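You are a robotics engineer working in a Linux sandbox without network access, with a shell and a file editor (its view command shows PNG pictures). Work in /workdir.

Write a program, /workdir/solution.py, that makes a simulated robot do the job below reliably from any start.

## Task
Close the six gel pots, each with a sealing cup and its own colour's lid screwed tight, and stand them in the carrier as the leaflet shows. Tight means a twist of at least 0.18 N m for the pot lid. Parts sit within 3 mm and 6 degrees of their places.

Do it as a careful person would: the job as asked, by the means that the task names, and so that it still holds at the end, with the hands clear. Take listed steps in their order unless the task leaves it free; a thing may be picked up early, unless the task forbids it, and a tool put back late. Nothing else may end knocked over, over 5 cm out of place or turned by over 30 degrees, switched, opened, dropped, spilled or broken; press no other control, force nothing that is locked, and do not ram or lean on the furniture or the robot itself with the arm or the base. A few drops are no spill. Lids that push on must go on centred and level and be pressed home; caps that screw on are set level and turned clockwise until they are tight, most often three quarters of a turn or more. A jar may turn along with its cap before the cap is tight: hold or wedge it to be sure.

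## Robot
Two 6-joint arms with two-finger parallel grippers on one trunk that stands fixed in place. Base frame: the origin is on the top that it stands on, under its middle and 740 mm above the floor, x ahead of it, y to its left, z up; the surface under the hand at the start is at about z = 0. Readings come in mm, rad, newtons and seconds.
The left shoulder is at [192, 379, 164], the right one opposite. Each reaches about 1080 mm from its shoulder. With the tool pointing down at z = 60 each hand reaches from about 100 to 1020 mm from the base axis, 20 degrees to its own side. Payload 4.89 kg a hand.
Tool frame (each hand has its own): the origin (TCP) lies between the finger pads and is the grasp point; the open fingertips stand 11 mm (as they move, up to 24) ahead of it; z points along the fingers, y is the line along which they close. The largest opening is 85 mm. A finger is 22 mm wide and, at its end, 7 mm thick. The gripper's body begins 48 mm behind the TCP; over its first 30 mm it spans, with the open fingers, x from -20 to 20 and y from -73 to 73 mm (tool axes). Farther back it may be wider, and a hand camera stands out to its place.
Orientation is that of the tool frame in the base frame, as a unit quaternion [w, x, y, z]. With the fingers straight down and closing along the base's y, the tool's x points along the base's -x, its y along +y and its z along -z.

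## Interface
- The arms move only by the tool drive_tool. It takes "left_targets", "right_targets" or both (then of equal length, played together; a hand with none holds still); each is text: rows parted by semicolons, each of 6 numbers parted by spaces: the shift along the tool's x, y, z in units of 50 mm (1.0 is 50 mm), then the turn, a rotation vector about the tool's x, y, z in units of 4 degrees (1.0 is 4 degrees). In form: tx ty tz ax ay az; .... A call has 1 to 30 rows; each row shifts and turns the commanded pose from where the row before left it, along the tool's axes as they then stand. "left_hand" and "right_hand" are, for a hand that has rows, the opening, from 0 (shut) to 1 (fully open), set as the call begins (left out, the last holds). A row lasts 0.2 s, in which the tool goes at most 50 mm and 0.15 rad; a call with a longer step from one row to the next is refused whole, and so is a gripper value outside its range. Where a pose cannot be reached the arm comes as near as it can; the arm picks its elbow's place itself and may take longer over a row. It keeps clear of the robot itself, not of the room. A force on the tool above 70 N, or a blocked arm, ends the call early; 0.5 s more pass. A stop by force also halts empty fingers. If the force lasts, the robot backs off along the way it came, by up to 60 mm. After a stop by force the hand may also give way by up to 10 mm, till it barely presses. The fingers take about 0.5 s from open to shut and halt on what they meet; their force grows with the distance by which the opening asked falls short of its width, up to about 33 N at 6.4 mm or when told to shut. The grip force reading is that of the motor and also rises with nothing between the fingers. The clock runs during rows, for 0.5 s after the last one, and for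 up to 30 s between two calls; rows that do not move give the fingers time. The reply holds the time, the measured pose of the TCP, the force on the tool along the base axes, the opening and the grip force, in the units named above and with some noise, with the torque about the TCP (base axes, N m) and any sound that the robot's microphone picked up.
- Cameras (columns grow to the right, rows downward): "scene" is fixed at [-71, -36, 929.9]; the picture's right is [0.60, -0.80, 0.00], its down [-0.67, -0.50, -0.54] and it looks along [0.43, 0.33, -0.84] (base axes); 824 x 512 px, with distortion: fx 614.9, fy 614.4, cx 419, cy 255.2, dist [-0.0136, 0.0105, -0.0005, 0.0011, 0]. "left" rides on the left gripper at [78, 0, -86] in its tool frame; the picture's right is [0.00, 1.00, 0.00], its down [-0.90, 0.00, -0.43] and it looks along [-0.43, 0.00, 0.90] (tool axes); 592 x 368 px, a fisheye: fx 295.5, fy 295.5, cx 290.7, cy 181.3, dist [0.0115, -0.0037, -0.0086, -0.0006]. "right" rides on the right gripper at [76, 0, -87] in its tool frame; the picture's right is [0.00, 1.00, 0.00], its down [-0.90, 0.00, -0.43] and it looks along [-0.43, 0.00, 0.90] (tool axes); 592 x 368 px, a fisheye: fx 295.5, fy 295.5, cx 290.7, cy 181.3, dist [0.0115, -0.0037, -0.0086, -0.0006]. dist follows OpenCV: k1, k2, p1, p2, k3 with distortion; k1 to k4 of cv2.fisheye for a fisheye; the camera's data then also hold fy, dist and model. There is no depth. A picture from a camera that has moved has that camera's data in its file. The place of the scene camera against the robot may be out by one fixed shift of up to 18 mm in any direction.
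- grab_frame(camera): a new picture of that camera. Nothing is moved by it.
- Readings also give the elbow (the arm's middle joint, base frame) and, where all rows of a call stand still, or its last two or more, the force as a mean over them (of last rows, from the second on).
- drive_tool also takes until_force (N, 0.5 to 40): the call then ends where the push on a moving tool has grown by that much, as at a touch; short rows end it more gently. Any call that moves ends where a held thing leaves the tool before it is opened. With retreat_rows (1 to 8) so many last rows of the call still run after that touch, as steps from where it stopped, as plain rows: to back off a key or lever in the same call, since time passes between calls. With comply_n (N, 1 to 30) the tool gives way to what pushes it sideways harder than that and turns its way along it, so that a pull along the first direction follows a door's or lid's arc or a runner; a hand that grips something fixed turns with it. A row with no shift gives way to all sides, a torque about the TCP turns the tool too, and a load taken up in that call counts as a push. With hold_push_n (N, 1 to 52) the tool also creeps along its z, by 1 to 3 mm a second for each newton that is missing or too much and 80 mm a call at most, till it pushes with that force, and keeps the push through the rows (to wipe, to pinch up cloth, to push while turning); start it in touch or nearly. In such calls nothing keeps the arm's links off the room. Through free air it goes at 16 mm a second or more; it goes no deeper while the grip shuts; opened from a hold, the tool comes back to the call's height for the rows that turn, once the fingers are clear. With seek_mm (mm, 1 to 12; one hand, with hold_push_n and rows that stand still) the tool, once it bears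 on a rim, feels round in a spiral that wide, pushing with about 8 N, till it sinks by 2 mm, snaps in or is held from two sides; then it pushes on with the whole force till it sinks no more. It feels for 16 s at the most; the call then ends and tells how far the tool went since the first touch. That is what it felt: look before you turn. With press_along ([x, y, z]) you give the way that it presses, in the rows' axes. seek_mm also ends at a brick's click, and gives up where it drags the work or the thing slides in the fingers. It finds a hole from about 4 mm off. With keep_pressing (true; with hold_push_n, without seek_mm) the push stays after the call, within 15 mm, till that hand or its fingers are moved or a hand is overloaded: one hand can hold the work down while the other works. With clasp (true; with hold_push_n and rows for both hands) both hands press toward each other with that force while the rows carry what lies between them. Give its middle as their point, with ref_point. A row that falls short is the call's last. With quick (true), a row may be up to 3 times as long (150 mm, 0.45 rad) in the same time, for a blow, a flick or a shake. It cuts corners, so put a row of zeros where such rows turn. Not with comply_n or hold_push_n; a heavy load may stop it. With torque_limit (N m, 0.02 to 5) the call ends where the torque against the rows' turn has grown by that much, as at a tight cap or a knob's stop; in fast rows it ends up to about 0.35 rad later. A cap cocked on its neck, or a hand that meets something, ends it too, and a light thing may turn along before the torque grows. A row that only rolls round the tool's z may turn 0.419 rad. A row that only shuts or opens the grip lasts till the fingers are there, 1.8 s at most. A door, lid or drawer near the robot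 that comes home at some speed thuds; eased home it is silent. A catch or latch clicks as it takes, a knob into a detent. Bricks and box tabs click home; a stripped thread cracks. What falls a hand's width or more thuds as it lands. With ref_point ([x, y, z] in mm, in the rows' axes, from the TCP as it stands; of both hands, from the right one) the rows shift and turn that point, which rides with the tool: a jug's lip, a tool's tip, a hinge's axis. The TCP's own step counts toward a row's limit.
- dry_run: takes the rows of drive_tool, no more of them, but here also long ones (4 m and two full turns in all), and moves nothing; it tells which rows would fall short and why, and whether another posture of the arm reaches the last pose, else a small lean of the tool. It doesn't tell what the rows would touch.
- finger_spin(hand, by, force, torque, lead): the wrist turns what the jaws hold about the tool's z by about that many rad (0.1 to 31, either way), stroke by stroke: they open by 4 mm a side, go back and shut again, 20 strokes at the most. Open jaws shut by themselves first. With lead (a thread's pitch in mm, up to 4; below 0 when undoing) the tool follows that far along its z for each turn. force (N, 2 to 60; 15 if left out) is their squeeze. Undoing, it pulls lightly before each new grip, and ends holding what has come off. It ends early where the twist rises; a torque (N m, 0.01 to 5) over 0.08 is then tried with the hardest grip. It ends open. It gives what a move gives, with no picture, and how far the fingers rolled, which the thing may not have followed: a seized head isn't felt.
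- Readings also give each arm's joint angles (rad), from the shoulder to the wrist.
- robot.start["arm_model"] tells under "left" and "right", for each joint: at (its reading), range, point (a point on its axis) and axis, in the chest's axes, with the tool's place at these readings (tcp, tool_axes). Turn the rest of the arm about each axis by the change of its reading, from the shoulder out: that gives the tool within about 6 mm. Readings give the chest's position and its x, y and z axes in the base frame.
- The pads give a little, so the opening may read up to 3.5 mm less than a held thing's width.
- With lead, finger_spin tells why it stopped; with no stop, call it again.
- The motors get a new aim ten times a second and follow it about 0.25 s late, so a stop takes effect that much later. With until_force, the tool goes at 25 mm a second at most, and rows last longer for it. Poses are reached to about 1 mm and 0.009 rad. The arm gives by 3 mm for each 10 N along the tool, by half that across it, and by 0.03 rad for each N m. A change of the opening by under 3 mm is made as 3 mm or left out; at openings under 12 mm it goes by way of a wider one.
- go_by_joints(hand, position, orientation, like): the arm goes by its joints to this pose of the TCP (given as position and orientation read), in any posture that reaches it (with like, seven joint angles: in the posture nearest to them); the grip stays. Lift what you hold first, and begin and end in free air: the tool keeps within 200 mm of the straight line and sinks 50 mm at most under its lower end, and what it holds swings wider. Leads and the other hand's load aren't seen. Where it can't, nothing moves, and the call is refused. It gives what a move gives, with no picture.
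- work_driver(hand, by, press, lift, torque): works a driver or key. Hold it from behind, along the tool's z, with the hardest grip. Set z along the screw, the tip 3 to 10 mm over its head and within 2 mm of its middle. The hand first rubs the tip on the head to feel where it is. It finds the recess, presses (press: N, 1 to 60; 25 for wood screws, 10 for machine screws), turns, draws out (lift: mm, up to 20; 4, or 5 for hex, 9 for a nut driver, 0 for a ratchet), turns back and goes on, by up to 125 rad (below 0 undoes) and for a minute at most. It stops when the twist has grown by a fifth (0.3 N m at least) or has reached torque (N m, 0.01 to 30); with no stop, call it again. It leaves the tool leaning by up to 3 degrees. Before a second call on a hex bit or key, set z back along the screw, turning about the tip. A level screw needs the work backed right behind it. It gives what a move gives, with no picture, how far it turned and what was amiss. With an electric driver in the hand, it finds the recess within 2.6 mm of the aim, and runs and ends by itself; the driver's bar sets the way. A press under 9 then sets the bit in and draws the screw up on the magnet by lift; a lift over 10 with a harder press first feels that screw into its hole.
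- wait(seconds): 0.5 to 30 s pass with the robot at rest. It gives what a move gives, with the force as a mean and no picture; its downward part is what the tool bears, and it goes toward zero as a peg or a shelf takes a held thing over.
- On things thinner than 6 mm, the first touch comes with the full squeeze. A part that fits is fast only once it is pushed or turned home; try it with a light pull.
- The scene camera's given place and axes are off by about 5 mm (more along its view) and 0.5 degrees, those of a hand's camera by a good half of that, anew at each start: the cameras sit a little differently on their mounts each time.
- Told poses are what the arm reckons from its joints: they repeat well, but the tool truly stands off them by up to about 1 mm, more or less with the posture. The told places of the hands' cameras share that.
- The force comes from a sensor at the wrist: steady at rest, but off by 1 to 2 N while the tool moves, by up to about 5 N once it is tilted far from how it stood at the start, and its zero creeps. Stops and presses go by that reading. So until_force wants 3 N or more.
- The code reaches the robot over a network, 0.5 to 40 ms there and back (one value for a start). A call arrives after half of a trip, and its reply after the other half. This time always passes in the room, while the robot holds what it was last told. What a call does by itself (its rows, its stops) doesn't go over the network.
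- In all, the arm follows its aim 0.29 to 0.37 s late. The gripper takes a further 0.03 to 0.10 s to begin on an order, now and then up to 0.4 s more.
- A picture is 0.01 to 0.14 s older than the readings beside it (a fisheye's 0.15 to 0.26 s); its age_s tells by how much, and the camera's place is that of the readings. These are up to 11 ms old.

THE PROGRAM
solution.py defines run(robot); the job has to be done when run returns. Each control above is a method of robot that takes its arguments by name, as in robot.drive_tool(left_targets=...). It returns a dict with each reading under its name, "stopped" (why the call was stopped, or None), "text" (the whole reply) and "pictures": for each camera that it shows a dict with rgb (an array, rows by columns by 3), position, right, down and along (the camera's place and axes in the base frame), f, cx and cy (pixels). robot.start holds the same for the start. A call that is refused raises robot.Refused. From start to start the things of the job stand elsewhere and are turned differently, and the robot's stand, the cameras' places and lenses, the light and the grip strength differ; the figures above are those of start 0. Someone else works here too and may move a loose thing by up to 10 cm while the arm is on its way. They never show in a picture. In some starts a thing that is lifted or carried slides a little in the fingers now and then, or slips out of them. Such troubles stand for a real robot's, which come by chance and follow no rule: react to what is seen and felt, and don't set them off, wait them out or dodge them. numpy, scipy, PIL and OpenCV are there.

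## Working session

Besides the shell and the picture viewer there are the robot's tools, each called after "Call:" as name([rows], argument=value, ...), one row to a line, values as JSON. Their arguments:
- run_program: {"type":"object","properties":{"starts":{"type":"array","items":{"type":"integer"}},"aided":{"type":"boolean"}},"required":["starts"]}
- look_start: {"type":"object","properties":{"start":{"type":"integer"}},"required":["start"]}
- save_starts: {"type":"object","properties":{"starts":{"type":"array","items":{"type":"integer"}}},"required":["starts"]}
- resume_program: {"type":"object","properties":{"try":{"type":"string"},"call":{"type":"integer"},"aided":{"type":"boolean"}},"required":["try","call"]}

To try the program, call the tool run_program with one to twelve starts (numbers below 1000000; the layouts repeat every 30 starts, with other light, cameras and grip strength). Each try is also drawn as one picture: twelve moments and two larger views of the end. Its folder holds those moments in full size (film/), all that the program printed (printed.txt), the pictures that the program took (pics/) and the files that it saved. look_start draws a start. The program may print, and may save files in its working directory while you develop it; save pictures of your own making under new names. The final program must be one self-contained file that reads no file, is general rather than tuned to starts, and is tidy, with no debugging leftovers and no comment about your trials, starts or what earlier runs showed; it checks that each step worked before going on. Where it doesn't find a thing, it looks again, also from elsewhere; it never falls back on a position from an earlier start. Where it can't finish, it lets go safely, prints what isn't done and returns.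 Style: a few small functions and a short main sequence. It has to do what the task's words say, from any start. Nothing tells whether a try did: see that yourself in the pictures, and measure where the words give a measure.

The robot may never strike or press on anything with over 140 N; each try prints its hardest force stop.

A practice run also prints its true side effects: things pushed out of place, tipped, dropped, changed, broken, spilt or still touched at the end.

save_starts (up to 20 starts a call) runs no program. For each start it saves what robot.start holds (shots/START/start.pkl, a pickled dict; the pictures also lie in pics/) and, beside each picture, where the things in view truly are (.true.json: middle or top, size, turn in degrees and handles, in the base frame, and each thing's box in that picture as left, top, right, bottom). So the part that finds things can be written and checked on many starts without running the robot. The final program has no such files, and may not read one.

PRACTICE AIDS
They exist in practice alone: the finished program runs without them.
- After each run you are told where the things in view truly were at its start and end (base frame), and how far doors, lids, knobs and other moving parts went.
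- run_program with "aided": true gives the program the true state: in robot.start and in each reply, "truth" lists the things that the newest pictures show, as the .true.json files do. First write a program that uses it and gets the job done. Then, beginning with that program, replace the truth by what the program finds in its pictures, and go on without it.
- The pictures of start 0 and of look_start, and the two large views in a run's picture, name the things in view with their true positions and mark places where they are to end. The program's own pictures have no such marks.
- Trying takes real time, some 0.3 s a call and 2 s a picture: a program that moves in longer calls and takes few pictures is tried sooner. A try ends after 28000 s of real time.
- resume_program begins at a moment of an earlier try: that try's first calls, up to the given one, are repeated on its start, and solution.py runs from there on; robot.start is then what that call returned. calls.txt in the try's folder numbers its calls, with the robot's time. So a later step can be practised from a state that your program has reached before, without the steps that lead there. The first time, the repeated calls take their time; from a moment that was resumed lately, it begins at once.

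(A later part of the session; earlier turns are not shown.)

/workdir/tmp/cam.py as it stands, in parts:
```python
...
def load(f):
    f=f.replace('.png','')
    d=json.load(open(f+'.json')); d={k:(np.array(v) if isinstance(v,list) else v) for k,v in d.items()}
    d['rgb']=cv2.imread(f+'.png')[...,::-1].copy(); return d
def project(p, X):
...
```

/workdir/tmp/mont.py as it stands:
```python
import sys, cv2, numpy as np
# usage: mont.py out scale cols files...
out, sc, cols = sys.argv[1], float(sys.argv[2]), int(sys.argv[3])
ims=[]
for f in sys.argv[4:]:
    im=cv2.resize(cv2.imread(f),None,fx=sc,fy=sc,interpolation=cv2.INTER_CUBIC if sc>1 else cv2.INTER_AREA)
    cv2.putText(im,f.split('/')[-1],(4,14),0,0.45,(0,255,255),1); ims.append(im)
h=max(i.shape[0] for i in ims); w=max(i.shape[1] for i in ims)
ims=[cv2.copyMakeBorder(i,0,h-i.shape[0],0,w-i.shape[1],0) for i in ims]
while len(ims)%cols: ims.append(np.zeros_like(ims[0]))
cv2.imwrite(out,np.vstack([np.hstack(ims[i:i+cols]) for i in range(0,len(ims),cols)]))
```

View /workdir/tmp/a.png

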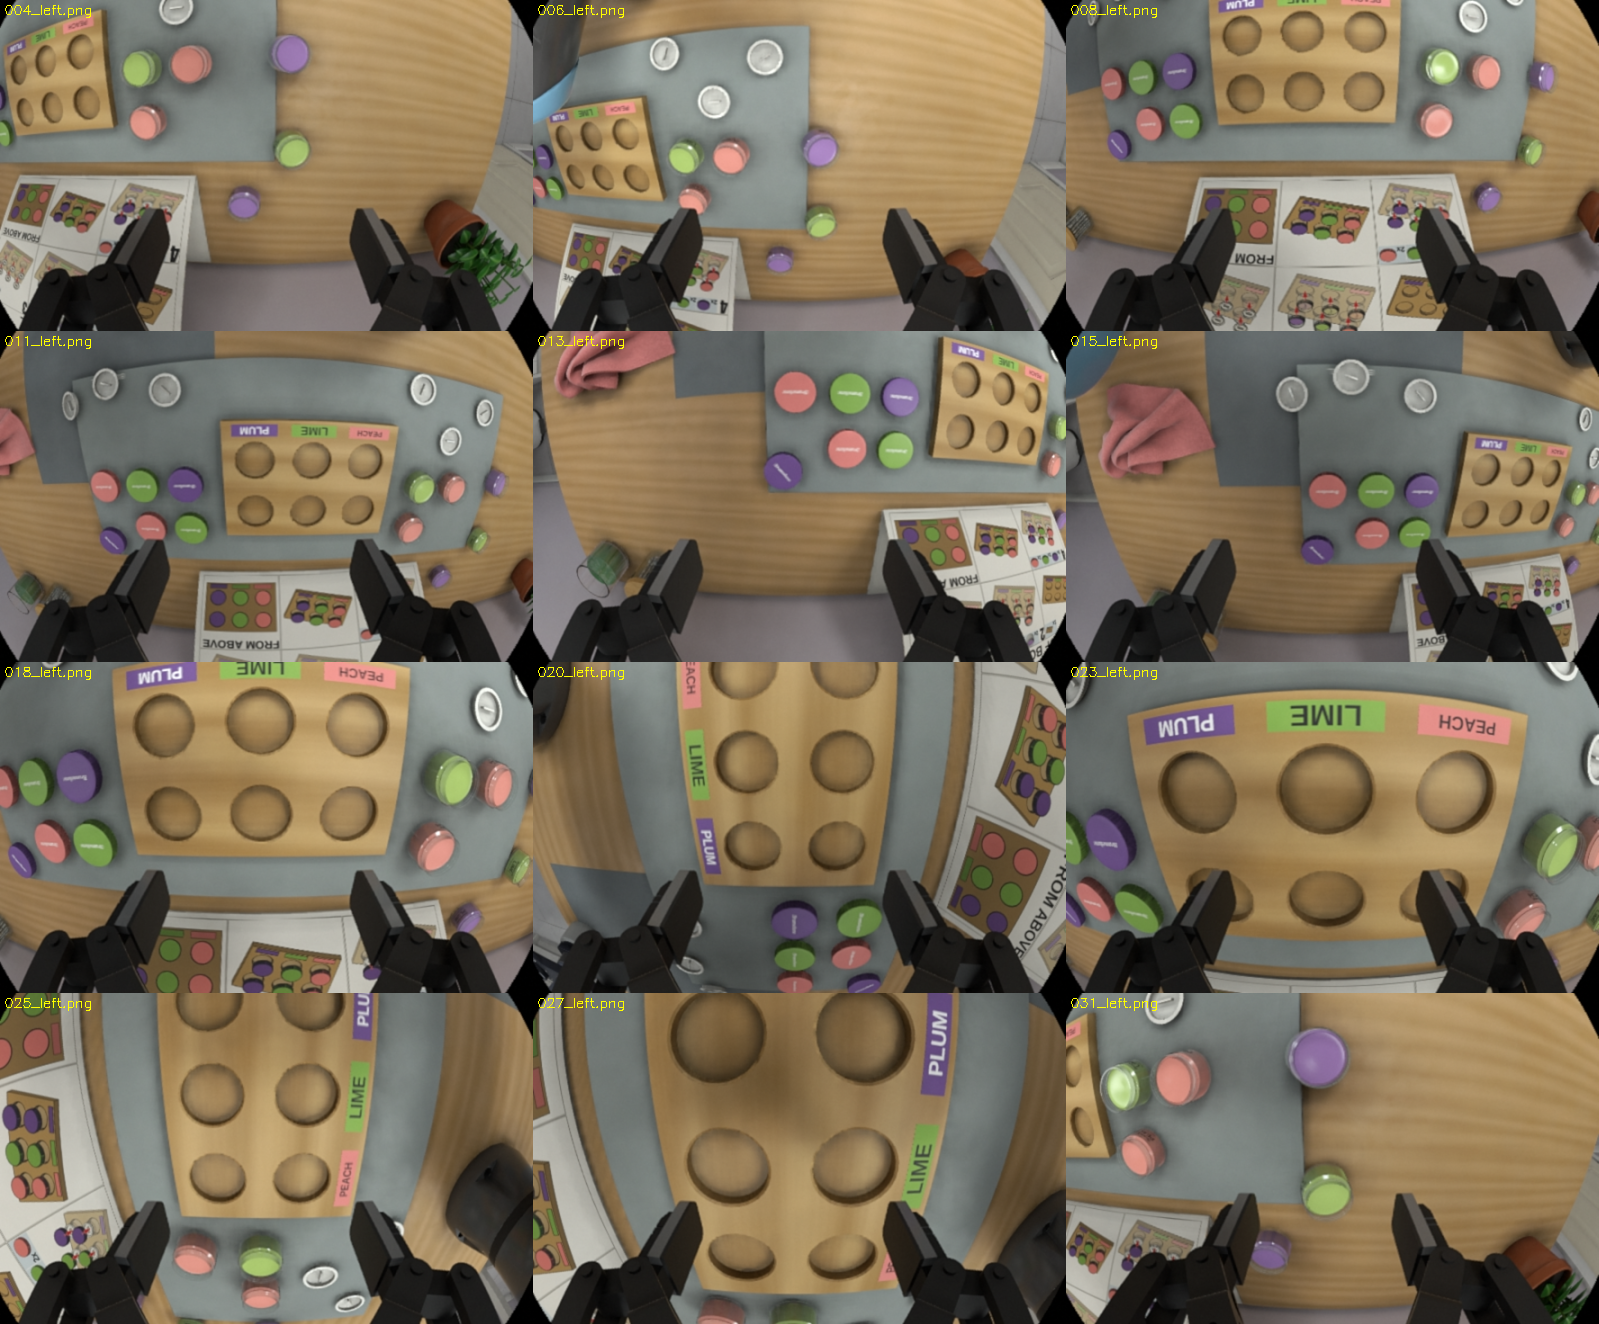

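```bash
cd /workdir; python tmp/mont.py tmp/a.png 0.9 3 $(ls runs/016_start21/pics/*left*.png | sed -n 13,36p | awk 'NR<=3 || (NR>6 && NR<=9) || NR>18')
```

```text
(no output)
```

View /workdir/tmp/a.png

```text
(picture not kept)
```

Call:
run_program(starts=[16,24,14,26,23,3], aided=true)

```text
start 16: the program ran to its end; ended at 80 s after 80 calls; force stops 0; side effects: none; picture: runs/017_start16/film.png
truly, at the start (base frame, mm): peach gel pot middle [450.0, 480.0, 26.0], turned -115.0 degrees; sealing cup middle [294.0, 492.0, 12.0], turned -15.0 degrees; peach gel pot middle [375.0, 550.0, 26.0], turned -90.0 degrees; sealing cup middle [298.0, 135.0, 12.0], turned -90.0 degrees; lime gel pot middle [495.0, 723.0, 18.0], turned -112.0 degrees; sealing cup middle [204.0, 441.0, 12.0], turned 137.0 degrees; lime gel pot middle [375.0, 480.0, 26.0], turned -115.0 degrees; sealing cup middle [287.0, 17.0, 12.0], turned -95.0 degrees; plum gel pot middle [479.0, 607.0, 26.0], turned -134.0 degrees; sealing cup middle [253.0, 617.0, 12.0], turned -170.0 degrees; plum gel pot middle [375.0, 620.0, 26.0], turned -65.0 degrees; sealing cup middle [204.0, -27.0, 12.0], turned 109.0 degrees; pot lid middle [450.0, 50.0, 15.0], turned -90.0 degrees; pot lid middle [375.0, -20.0, 15.0], turned -90.0 degrees; pot lid middle [492.0, 133.0, 15.0], turned -4.0 degrees; pot lid middle [375.0, 50.0, 15.0], turned -90.0 degrees
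truly, at the end (base frame, mm): peach gel pot middle [450.0, 480.0, 26.0], turned -115.0 degrees; sealing cup middle [294.0, 492.0, 12.0], turned -15.0 degrees; peach gel pot middle [375.0, 550.0, 26.0], turned -90.0 degrees; sealing cup middle [298.0, 135.0, 12.0], turned -90.0 degrees; lime gel pot middle [495.0, 723.0, 18.0], turned -112.0 degrees; sealing cup middle [204.0, 441.0, 12.0], turned 137.0 degrees; lime gel pot middle [375.0, 480.0, 26.0], turned -115.0 degrees; sealing cup middle [287.0, 17.0, 12.0], turned -95.0 degrees; plum gel pot middle [479.0, 607.0, 26.0], turned -134.0 degrees; sealing cup middle [253.0, 617.0, 12.0], turned -170.0 degrees; plum gel pot middle [375.0, 620.0, 26.0], turned -65.0 degrees; sealing cup middle [204.0, -27.0, 12.0], turned 109.0 degrees; pot lid middle [450.0, 50.0, 15.0], turned -90.0 degrees; pot lid middle [375.0, -20.0, 15.0], turned -90.0 degrees; pot lid middle [492.0, 133.0, 15.0], turned -4.0 degrees; pot lid middle [375.0, 50.0, 15.0], turned -90.0 degrees
[] 16

start 24: the program ran to its end; ended at 84 s after 80 calls; force stops 0; side effects: none; picture: runs/017_start24/film.png
truly, at the start (base frame, mm): peach gel pot middle [486.0, 475.0, 26.0], turned 124.0 degrees; sealing cup middle [228.0, 477.0, 12.0], turned -104.0 degrees; peach gel pot middle [375.0, 550.0, 26.0], turned -90.0 degrees; sealing cup middle [298.0, 135.0, 12.0], turned -90.0 degrees; lime gel pot middle [465.0, 737.0, 18.0], turned -32.0 degrees; sealing cup middle [298.0, 531.0, 12.0], turned -90.0 degrees; lime gel pot middle [375.0, 480.0, 26.0], turned -115.0 degrees; sealing cup middle [231.0, 119.0, 12.0], turned 157.0 degrees; plum gel pot middle [450.0, 550.0, 26.0], turned -90.0 degrees; sealing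 cup middle [281.0, 667.0, 10.0], turned 35.0 degrees; plum gel pot middle [375.0, 620.0, 26.0], turned -65.0 degrees; sealing cup middle [198.0, -4.0, 12.0], turned -1.0 degrees; pot lid middle [475.0, 26.0, 15.0], turned 38.0 degrees; pot lid middle [275.0, -78.0, 11.0], turned -124.0 degrees; pot lid middle [475.0, 133.0, 15.0], turned 8.0 degrees; pot lid middle [375.0, 50.0, 15.0], turned -90.0 degrees
truly, at the end (base frame, mm): peach gel pot middle [486.0, 475.0, 26.0], turned 124.0 degrees; peach gel pot middle [375.0, 550.0, 26.0], turned -90.0 degrees; sealing cup middle [298.0, 135.0, 12.0], turned -90.0 degrees; lime gel pot middle [375.0, 480.0, 26.0], turned -115.0 degrees; sealing cup middle [231.0, 119.0, 12.0], turned 157.0 degrees; plum gel pot middle [450.0, 550.0, 26.0], turned -90.0 degrees; plum gel pot middle [375.0, 620.0, 26.0], turned -65.0 degrees; sealing cup middle [198.0, -4.0, 12.0], turned -1.0 degrees; pot lid middle [475.0, 26.0, 15.0], turned 38.0 degrees; pot lid middle [275.0, -78.0, 11.0], turned -124.0 degrees; pot lid middle [475.0, 133.0, 15.0], turned 8.0 degrees; pot lid middle [375.0, 50.0, 15.0], turned -90.0 degrees; pot lid middle [488.0, -64.0, 14.0], turned 43.0 degrees; pot lid middle [375.0, 120.0, 15.0], turned -90.0 degrees; cotton bud pot middle [675.0, -280.0, 48.0], turned -75.0 degrees; face cloth middle [284.0, -327.0, 20.0], its own corners [[265.0, -403.0, 7.0], [340.0, -339.0, 3.0], [309.0, -185.0, 3.0], [191.0, -390.0, 4.0]], 35% lying open
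[] 17

start 14: the program ran to its end; ended at 85 s after 80 calls; force stops 0; side effects: none; picture: runs/017_start14/film.png
truly, at the start (base frame, mm): peach gel pot middle [498.0, 441.0, 26.0], turned 179.0 degrees; sealing cup middle [237.0, 643.0, 12.0], turned -83.0 degrees; peach gel pot middle [375.0, 550.0, 26.0], turned -90.0 degrees; sealing cup middle [223.0, 185.0, 12.0], turned -100.0 degrees; lime gel pot middle [603.0, 672.0, 18.0], turned 87.0 degrees; sealing cup middle [233.0, 465.0, 12.0], turned -7.0 degrees; lime gel pot middle [375.0, 480.0, 26.0], turned -115.0 degrees; sealing cup middle [293.0, -39.0, 12.0], turned -113.0 degrees; plum gel pot middle [534.0, 583.0, 23.0], turned 23.0 degrees; sealing cup middle [232.0, 547.0, 12.0], turned -78.0 degrees; plum gel pot middle [358.0, 651.0, 26.0], turned -22.0 degrees; sealing cup middle [201.0, -9.0, 12.0], turned 13.0 degrees; pot lid middle [456.0, -68.0, 13.0], turned -177.0 degrees; pot lid middle [258.0, -130.0, 7.0], turned -36.0 degrees; pot lid middle [450.0, 120.0, 15.0], turned -90.0 degrees; pot lid middle [375.0, 50.0, 15.0], turned -90.0 degrees
truly, at the end (base frame, mm): peach gel pot middle [498.0, 441.0, 26.0], turned 179.0 degrees; sealing cup middle [237.0, 643.0, 12.0], turned -83.0 degrees; sealing cup middle [223.0, 185.0, 12.0], turned -100.0 degrees; sealing cup middle [293.0, -39.0, 12.0], turned -113.0 degrees; sealing cup middle [201.0, -9.0, 12.0], turned 13.0 degrees; pot lid middle [456.0, -68.0, 13.0], turned -177.0 degrees; pot lid middle [258.0, -130.0, 7.0], turned -36.0 degrees; pot lid middle [450.0, 120.0, 15.0], turned -90.0 degrees; pot lid middle [375.0, 50.0, 15.0], turned -90.0 degrees; pot lid middle [527.0, 32.0, 13.0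], turned -60.0 degrees; pot lid middle [368.0, 132.0, 15.0], turned -75.0 degrees; cotton bud pot middle [675.0, -280.0, 48.0], turned -75.0 degrees; face cloth middle [284.0, -327.0, 20.0], its own corners [[265.0, -403.0, 7.0], [340.0, -339.0, 3.0], [309.0, -185.0, 3.0], [191.0, -390.0, 4.0]], 35% lying open; pot carrier middle [369.0, 300.0, 16.0], turned -90.0 degrees; body gel board middle [360.0, 300.0, 4.0], turned -90.0 degrees; jar candle middle [665.0, -400.0, 45.0], turned -100.0 degrees
[] 16

start 26: the program ran to its end; ended at 83 s after 80 calls; force stops 0; side effects: none; picture: runs/017_start26/film.png
truly, at the start (base frame, mm): peach gel pot middle [456.0, 500.0, 26.0], turned -111.0 degrees; sealing cup middle [213.0, 487.0, 12.0], turned -43.0 degrees; peach gel pot middle [369.0, 562.0, 26.0], turned -137.0 degrees; sealing cup middle [270.0, -52.0, 12.0], turned 116.0 degrees; lime gel pot middle [593.0, 648.0, 18.0], turned 0.0 degrees; sealing cup middle [298.0, 531.0, 12.0], turned -90.0 degrees; lime gel pot middle [375.0, 480.0, 26.0], turned -115.0 degrees; sealing cup middle [264.0, 90.0, 12.0], turned 66.0 degrees; plum gel pot middle [494.0, 593.0, 26.0], turned -113.0 degrees; sealing cup middle [228.0, 585.0, 12.0], turned -5.0 degrees; plum gel pot middle [353.0, 676.0, 23.0], turned -13.0 degrees; sealing cup middle [233.0, 180.0, 12.0], turned -113.0 degrees; pot lid middle [529.0, -43.0, 12.0], turned -99.0 degrees; pot lid middle [252.0, -142.0, 7.0], turned 135.0 degrees; pot lid middle [450.0, 120.0, 15.0], turned -90.0 degrees; pot lid middle [375.0, 50.0, 15.0], turned -90.0 degrees
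truly, at the end (base frame, mm): peach gel pot middle [456.0, 500.0, 26.0], turned -111.0 degrees; sealing cup middle [213.0, 487.0, 12.0], turned -43.0 degrees; peach gel pot middle [369.0, 562.0, 26.0], turned -137.0 degrees; sealing cup middle [270.0, -52.0, 12.0], turned 116.0 degrees; lime gel pot middle [593.0, 648.0, 18.0], turned 0.0 degrees; sealing cup middle [298.0, 531.0, 12.0], turned -90.0 degrees; lime gel pot middle [375.0, 480.0, 26.0], turned -115.0 degrees; sealing cup middle [264.0, 90.0, 12.0], turned 66.0 degrees; plum gel pot middle [494.0, 593.0, 26.0], turned -113.0 degrees; sealing cup middle [228.0, 585.0, 12.0], turned -5.0 degrees; plum gel pot middle [353.0, 676.0, 23.0], turned -13.0 degrees; sealing cup middle [233.0, 180.0, 12.0], turned -113.0 degrees; pot lid middle [529.0, -43.0, 12.0], turned -99.0 degrees; pot lid middle [252.0, -142.0, 7.0], turned 135.0 degrees; pot lid middle [450.0, 120.0, 15.0], turned -90.0 degrees; pot lid middle [375.0, 50.0, 15.0], turned -90.0 degrees
[] 16

start 23: the program ran to its end; ended at 80 s after 80 calls; force stops 0; side effects: none; picture: runs/017_start23/film.png
truly, at the start (base frame, mm): peach gel pot middle [450.0, 480.0, 26.0], turned -115.0 degrees; sealing cup middle [242.0, 439.0, 12.0], turned -13.0 degrees; peach gel pot middle [375.0, 550.0, 26.0], turned -90.0 degrees; sealing cup middle [227.0, 182.0, 12.0], turned -124.0 degrees; lime gel pot middle [450.0, 620.0, 26.0], turned -65.0 degrees; sealing cup middle [259.0, 556.0, 12.0], turned -66.0 degrees; lime gel pot middle [497.0, 344.0, 26.0], turned -88.0 degrees; sealing cup middle [229.0, 33.0, 12.0], turned 163.0 degrees; plum gel pot middle [545.0, 655.0, 18.0], turned -6.0 degrees; sealing cup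 middle [296.0, 653.0, 12.0], turned -96.0 degrees; plum gel pot middle [371.0, 636.0, 26.0], turned -24.0 degrees; sealing cup middle [298.0, 3.0, 12.0], turned -90.0 degrees; pot lid middle [387.0, -32.0, 15.0], turned 98.0 degrees; pot lid middle [304.0, -82.0, 11.0], turned 23.0 degrees; pot lid middle [450.0, 120.0, 15.0], turned -90.0 degrees; pot lid middle [375.0, 50.0, 15.0], turned -90.0 degrees
truly, at the end (base frame, mm): peach gel pot middle [450.0, 480.0, 26.0], turned -115.0 degrees; sealing cup middle [227.0, 182.0, 12.0], turned -124.0 degrees; lime gel pot middle [497.0, 344.0, 26.0], turned -88.0 degrees; sealing cup middle [229.0, 33.0, 12.0], turned 163.0 degrees; sealing cup middle [298.0, 3.0, 12.0], turned -90.0 degrees; pot lid middle [387.0, -32.0, 15.0], turned 98.0 degrees; pot lid middle [304.0, -82.0, 11.0], turned 23.0 degrees; pot lid middle [450.0, 120.0, 15.0], turned -90.0 degrees; pot lid middle [375.0, 50.0, 15.0], turned -90.0 degrees; pot lid middle [505.0, -66.0, 12.0], turned 103.0 degrees; pot lid middle [375.0, 120.0, 15.0], turned -90.0 degrees; cotton bud pot middle [675.0, -280.0, 48.0], turned -75.0 degrees; face cloth middle [284.0, -327.0, 20.0], its own corners [[265.0, -403.0, 7.0], [340.0, -339.0, 3.0], [309.0, -185.0, 3.0], [191.0, -390.0, 4.0]], 35% lying open; jar candle middle [665.0, -400.0, 45.0], turned -100.0 degrees; leaflet middle [635.0, 300.0, 133.0], turned -90.0 degrees; pot carrier middle [369.0, 300.0, 16.0], turned -90.0 degrees
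[] 17

start 3: the program ran to its end; ended at 79 s after 80 calls; force stops 0; side effects: none; picture: runs/017_start3/film.png
truly, at the start (base frame, mm): peach gel pot middle [490.0, 475.0, 26.0], turned 70.0 degrees; sealing cup middle [242.0, 445.0, 12.0], turned 0.0 degrees; peach gel pot middle [375.0, 550.0, 26.0], turned -90.0 degrees; sealing cup middle [221.0, 77.0, 12.0], turned -55.0 degrees; lime gel pot middle [391.0, 727.0, 18.0], turned 10.0 degrees; sealing cup middle [269.0, 668.0, 10.0], turned -35.0 degrees; lime gel pot middle [375.0, 480.0, 26.0], turned -115.0 degrees; sealing cup middle [230.0, 159.0, 12.0], turned 83.0 degrees; plum gel pot middle [450.0, 550.0, 26.0], turned -90.0 degrees; sealing cup middle [231.0, 565.0, 12.0], turned -73.0 degrees; plum gel pot middle [375.0, 620.0, 26.0], turned -65.0 degrees; sealing cup middle [238.0, -7.0, 12.0], turned -96.0 degrees; pot lid middle [450.0, 50.0, 15.0], turned -90.0 degrees; pot lid middle [375.0, -20.0, 15.0], turned -90.0 degrees; pot lid middle [455.0, 131.0, 15.0], turned 76.0 degrees; pot lid middle [375.0, 50.0, 15.0], turned -90.0 degrees
truly, at the end (base frame, mm): peach gel pot middle [490.0, 475.0, 26.0], turned 70.0 degrees; sealing cup middle [242.0, 445.0, 12.0], turned 0.0 degrees; sealing cup middle [221.0, 77.0, 12.0], turned -55.0 degrees; sealing cup middle [269.0, 668.0, 10.0], turned -35.0 degrees; lime gel pot middle [375.0, 480.0, 26.0], turned -115.0 degrees; sealing cup middle [230.0, 159.0, 12.0], turned 83.0 degrees; plum gel pot middle [450.0, 550.0, 26.0], turned -90.0 degrees; sealing cup middle [231.0, 565.0, 12.0], turned -73.0 degrees; sealing cup middle [238.0, -7.0, 12.0], turned -96.0 degrees; pot lid middle [450.0, 50.0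, 15.0], turned -90.0 degrees; pot lid middle [375.0, -20.0, 15.0], turned -90.0 degrees; pot lid middle [455.0, 131.0, 15.0], turned 76.0 degrees; pot lid middle [375.0, 50.0, 15.0], turned -90.0 degrees; pot lid middle [471.0, -48.0, 15.0], turned -21.0 degrees; pot lid middle [375.0, 120.0, 15.0], turned -90.0 degrees; face cloth middle [284.0, -327.0, 20.0], its own corners [[265.0, -403.0, 7.0], [340.0, -339.0, 3.0], [309.0, -185.0, 3.0], [191.0, -390.0, 4.0]], 35% lying open
[] 16
```

```bash
cd /workdir; ls runs/*/data.pkl; python - <<'E'
import pickle,glob,json
for f in sorted(glob.glob('runs/*/data.pkl')):
    d=pickle.load(open(f,'rb')); print(f,len(d), d[0]['pic']['rgb'].mean((0,1)).round())
d=pickle.load(open('runs/017_start23/data.pkl','rb'))
print({k:(v if k!='rgb' else v.shape) for k,v in d[0]['pic'].items()})
seen={}
for e in d:
    for t in e['truth']: seen[t['name']]=t
for t in seen.values(): print({k:v for k,v in t.items() if k!='box'})
E
python tmp/mont.py tmp/a.png 0.9 3 runs/017_start{16,24,14,26,23,3}/pics/023_left.png runs/016_start{10,5,9}/pics/023_left.png
```

```text
runs/016_start10/data.pkl
runs/016_start21/data.pkl
runs/016_start5/data.pkl
runs/016_start9/data.pkl
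runs/017_start14/data.pkl
runs/017_start16/data.pkl
runs/017_start23/data.pkl
runs/017_start24/data.pkl
runs/017_start26/data.pkl
runs/017_start3/data.pkl
runs/016_start10/data.pkl 35 [162. 143. 121.]
runs/016_start21/data.pkl 35 [128. 115.  94.]
runs/016_start5/data.pkl 35 [144. 129. 111.]
runs/016_start9/data.pkl 35 [151. 134. 110.]
runs/017_start14/data.pkl 35 [127. 112.  89.]
runs/017_start16/data.pkl 35 [144. 117.  96.]
runs/017_start23/data.pkl 35 [130. 118.  98.]
runs/017_start24/data.pkl 35 [151. 126. 103.]
runs/017_start26/data.pkl 35 [177. 154. 127.]
runs/017_start3/data.pkl 35 [141. 120.  89.]
{'position': array([353.2, 640.1, 366.4]), 'right': array([5.0e-04, 1.0e+00, 2.9e-03]), 'down': array([ 0.9018, -0.0016,  0.4321]), 'along': array([ 0.4321,  0.0024, -0.9018]), 'f': 295.5, 'cx': 290.7, 'cy': 181.3, 'fy': 295.5, 'dist': array([ 0.0115, -0.0037, -0.0086, -0.0006]), 'model': 'fisheye', 'age_s': 0.167, 'rgb': (368, 592, 3)}
{'name': 'peach gel pot', 'centre': [375.0, 550.0, 26.0], 'size': [50.0, 50.0, 36.0], 'yaw': -90.0, 'tilt': 0, 'foot_top_z': [8.0, 44.0]}
{'name': 'sealing cup', 'centre': [298.0, 3.0, 12.0], 'size': [46.0, 46.0, 8.0], 'yaw': -90.0, 'tilt': 0, 'foot_top_z': [8.0, 16.0]}
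{'name': 'lime gel pot', 'centre': [497.0, 344.0, 26.0], 'size': [50.0, 50.0, 36.0], 'yaw': -88.0, 'tilt': 0, 'foot_top_z': [8.0, 44.0]}
{'name': 'plum gel pot', 'centre': [371.0, 636.0, 26.0], 'size': [50.0, 50.0, 36.0], 'yaw': -24.0, 'tilt': 0, 'foot_top_z': [8.0, 44.0]}
{'name': 'pot lid', 'centre': [505.0, -66.0, 12.0], 'size': [52.0, 52.0, 13.0], 'yaw': 103.0, 'tilt': 12, 'foot_top_z': [-1.0, 24.0]}
```

View /workdir/tmp/a.png

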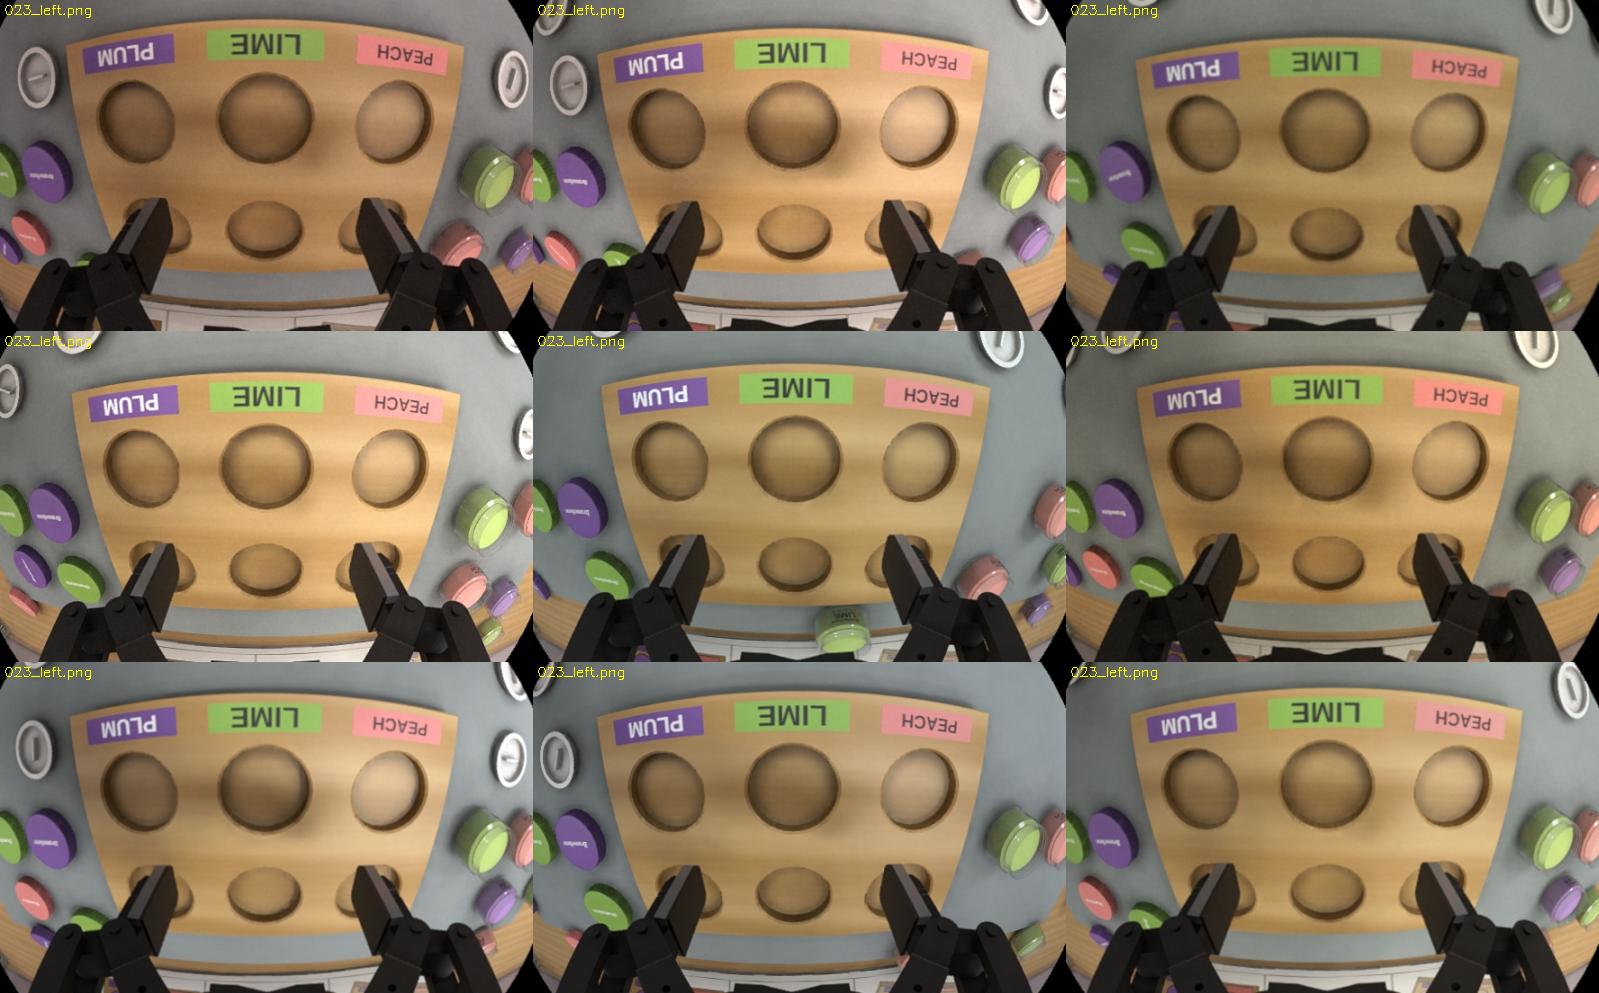

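```bash
cd /workdir; cat > tmp/crops.py <<'E'
import pickle,sys,cv2,numpy as np
sys.path.insert(0,'tmp'); from cam import project
out=[]
for f,names in (('runs/016_start9',['gel']),('runs/017_start26',['gel']),('runs/017_start14',['lid','cup'])):
    d=pickle.load(open(f+'/data.pkl','rb')); cl=[e for e in d if e['tag'][0]=='close' and any(n in e['tag'][1]['name'] for n in names)]
    for e in cl[:12]:
        uv=project(e['pic'],e['tag'][1]['centre'])
        c=cv2.getRectSubPix(e['pic']['rgb'],(116,116),(float(uv[0]),float(uv[1])))
        c=cv2.resize(c,None,fx=2.25,fy=2.25,interpolation=cv2.INTER_CUBIC)[...,::-1].copy()
        cv2.putText(c,'tilt %d'%e['tag'][1]['tilt'],(3,12),0,0.45,(0,255,255),1); out.append(c)
while len(out)%6: out.append(np.zeros_like(out[0]))
cv2.imwrite('tmp/a.png',np.vstack([np.hstack(out[i:i+6]) for i in range(0,len(out),6)]))
E
python tmp/crops.py; ls runs/006_start0/pics/*left.png; python tmp/mont.py tmp/b.png 0.9 3 $(ls runs/006_start0/pics/*left.png | tail -12)
```

```text
runs/006_start0/pics/000_left.png
runs/006_start0/pics/007_left.png
runs/006_start0/pics/010_left.png
runs/006_start0/pics/013_left.png
runs/006_start0/pics/016_left.png
runs/006_start0/pics/019_left.png
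runs/006_start0/pics/025_left.png
runs/006_start0/pics/028_left.png
runs/006_start0/pics/031_left.png
runs/006_start0/pics/034_left.png
runs/006_start0/pics/037_left.png
```

View /workdir/tmp/a.png

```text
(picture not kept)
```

View /workdir/tmp/b.png

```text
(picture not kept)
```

```bash
cd /workdir; cat > tmp/vis0.py <<'E'
import cv2, pickle, glob
import numpy as np
from scipy.optimize import least_squares
from scipy.ndimage import gaussian_filter1d
from scipy.spatial.transform import Rotation
np.set_printoptions(precision=2, suppress=True, linewidth=170)
UP = np.array([0.0, 0.0, 1.0])
FINGERS_DOWN = np.diag([-1.0, 1.0, -1.0])
def turn(v): return Rotation.from_rotvec(v).as_matrix()
def axes_of(p): return turn([p[4], p[5], 0.0]) @ turn(p[3] * UP) @ FINGERS_DOWN
def tip_length(gap): return float(np.interp(gap, [0, 15, 30, 46, 50, 60, 70, 85], [24.2, 24.6, 23.8, 22, 21.2, 19.3, 16.5, 11.1]))
class Camera:
    def __init__(self): self.mount = np.zeros(9); self.gains = np.ones(3)
class View:
    def __init__(self, camera, picture, hand_pose, gap):
        self.camera, self.picture = camera, picture
        self.rgb = cv2.GaussianBlur(picture["rgb"].astype(np.float32), (0, 0), 0.6)
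        self.told = np.array([picture[k] for k in ("right", "down", "along")], float)
        self.tcp, self.tool = hand_pose[:3].copy(), axes_of(hand_pose)
        self.free = np.pad(np.ones(np.array(self.rgb.shape[:2]) - 6, np.float32), 3)
        for side in (-1, 1):
            tip, half = tip_length(gap), gap / 2
            pad = [(x, y, z) for x in (-12, 12) for y in (half - 0.5, half + 9) for z in (tip + 1, tip - 42)]
            link = [(x, y, z) for x in (-20, 20) for y, z in ((half - 2, tip - 40), (half + 24, tip - 36), (5, -50), (75, -50))]
            for corners in (pad, link):
                outline = self.pixels(self.tcp + np.array(corners) * (1, side, 1) @ self.tool.T)
                cv2.fillConvexPoly(self.free, cv2.convexHull(outline.astype(np.int32)), 0.0)
        self.free = cv2.erode(self.free, np.ones((5, 5)))
    def eye(self):
        return self.picture["position"] + self.camera.mount[:3] @ self.told
    def pixels(self, points):
        m=self.camera.mount
        local = (points - self.eye()) @ (turn(m[3:6]/100) @ self.told).T
        off_axis = np.hypot(local[..., 0], local[..., 1]) + 1e-9
        angle = np.arctan2(off_axis, local[..., 2])
        bent = angle * np.polyval([*self.picture["dist"][::-1], 1.0], np.minimum(angle, 1.3) ** 2)
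        return local[..., :2] * (bent / off_axis * (self.picture["f"]+m[6]))[..., None] + (self.picture["cx"]+m[7], self.picture["cy"]+m[8])
    def sample(self, points):
        at = self.pixels(points).astype(np.float32)
        return cv2.remap(self.rgb, at, None, cv2.INTER_LINEAR) * self.camera.gains, cv2.remap(self.free, at, None, cv2.INTER_NEAREST) > 0
def load(f):
    cam = Camera(); d = pickle.load(open(f, 'rb'))
    for e in d: e['view'] = View(cam, e['pic'], e['pose'], e['gap'])
    return cam, d
FILES = sorted(glob.glob('runs/01[67]*/data.pkl'))
E
cat > tmp/t1.py <<'E'
import sys; sys.path.insert(0,'tmp')
from vis0 import *
out=[]
for f in FILES[:]:
    cam,d=load(f); p=d[0]['pic']; print(f,p['f'],p['fy'],p['cx'],p['cy'],p['dist'].tolist(), d[0]['view'].tool.T@(p['position']-d[0]['view'].tcp))
for e in (d[0],d[12]):
    im=e['pic']['rgb'].copy(); im[e['view'].free==0]//=2; im[e['view'].free==0,0]+=90; out.append(im[...,::-1])
cv2.imwrite('tmp/a.png',np.hstack(out))
v=[e['view'] for e in d if e['tag']=='calib'][2]
xs=np.arange(470,270,-.25); ys=np.arange(440,160,-.25)
X,Y=np.meshgrid(xs,ys,indexing='ij'); im,_=v.sample(np.stack([X,Y,0*X+24],-1))
cv2.imwrite('tmp/b.png',np.vstack([np.hstack(out)[:,:1120],im[...,::-1].clip(0,255).astype(np.uint8)]))
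E
python tmp/t1.py
```

```text
runs/016_start10/data.pkl 295.5 295.5 290.7 181.3 [0.0115, -0.0037, -0.0086, -0.0006] [ 77.27  -0.2  -86.25]
runs/016_start21/data.pkl 295.5 295.5 290.7 181.3 [0.0115, -0.0037, -0.0086, -0.0006] [ 77.1    0.17 -86.4 ]
runs/016_start5/data.pkl 295.5 295.5 290.7 181.3 [0.0115, -0.0037, -0.0086, -0.0006] [ 76.9   -1.02 -86.3 ]
runs/016_start9/data.pkl 295.5 295.5 290.7 181.3 [0.0115, -0.0037, -0.0086, -0.0006] [ 77.4    0.23 -86.7 ]
runs/017_start14/data.pkl 295.5 295.5 290.7 181.3 [0.0115, -0.0037, -0.0086, -0.0006] [ 75.7   0.6 -86.5]
runs/017_start16/data.pkl 295.5 295.5 290.7 181.3 [0.0115, -0.0037, -0.0086, -0.0006] [ 75.07  -0.12 -86.25]
runs/017_start23/data.pkl 295.5 295.5 290.7 181.3 [0.0115, -0.0037, -0.0086, -0.0006] [ 76.3    1.07 -86.7 ]
runs/017_start24/data.pkl 295.5 295.5 290.7 181.3 [0.0115, -0.0037, -0.0086, -0.0006] [ 75.87   0.73 -86.55]
runs/017_start26/data.pkl 295.5 295.5 290.7 181.3 [0.0115, -0.0037, -0.0086, -0.0006] [ 75.5   -0.53 -86.7 ]
runs/017_start3/data.pkl 295.5 295.5 290.7 181.3 [0.0115, -0.0037, -0.0086, -0.0006] [ 75.87   0.6  -86.45]
```

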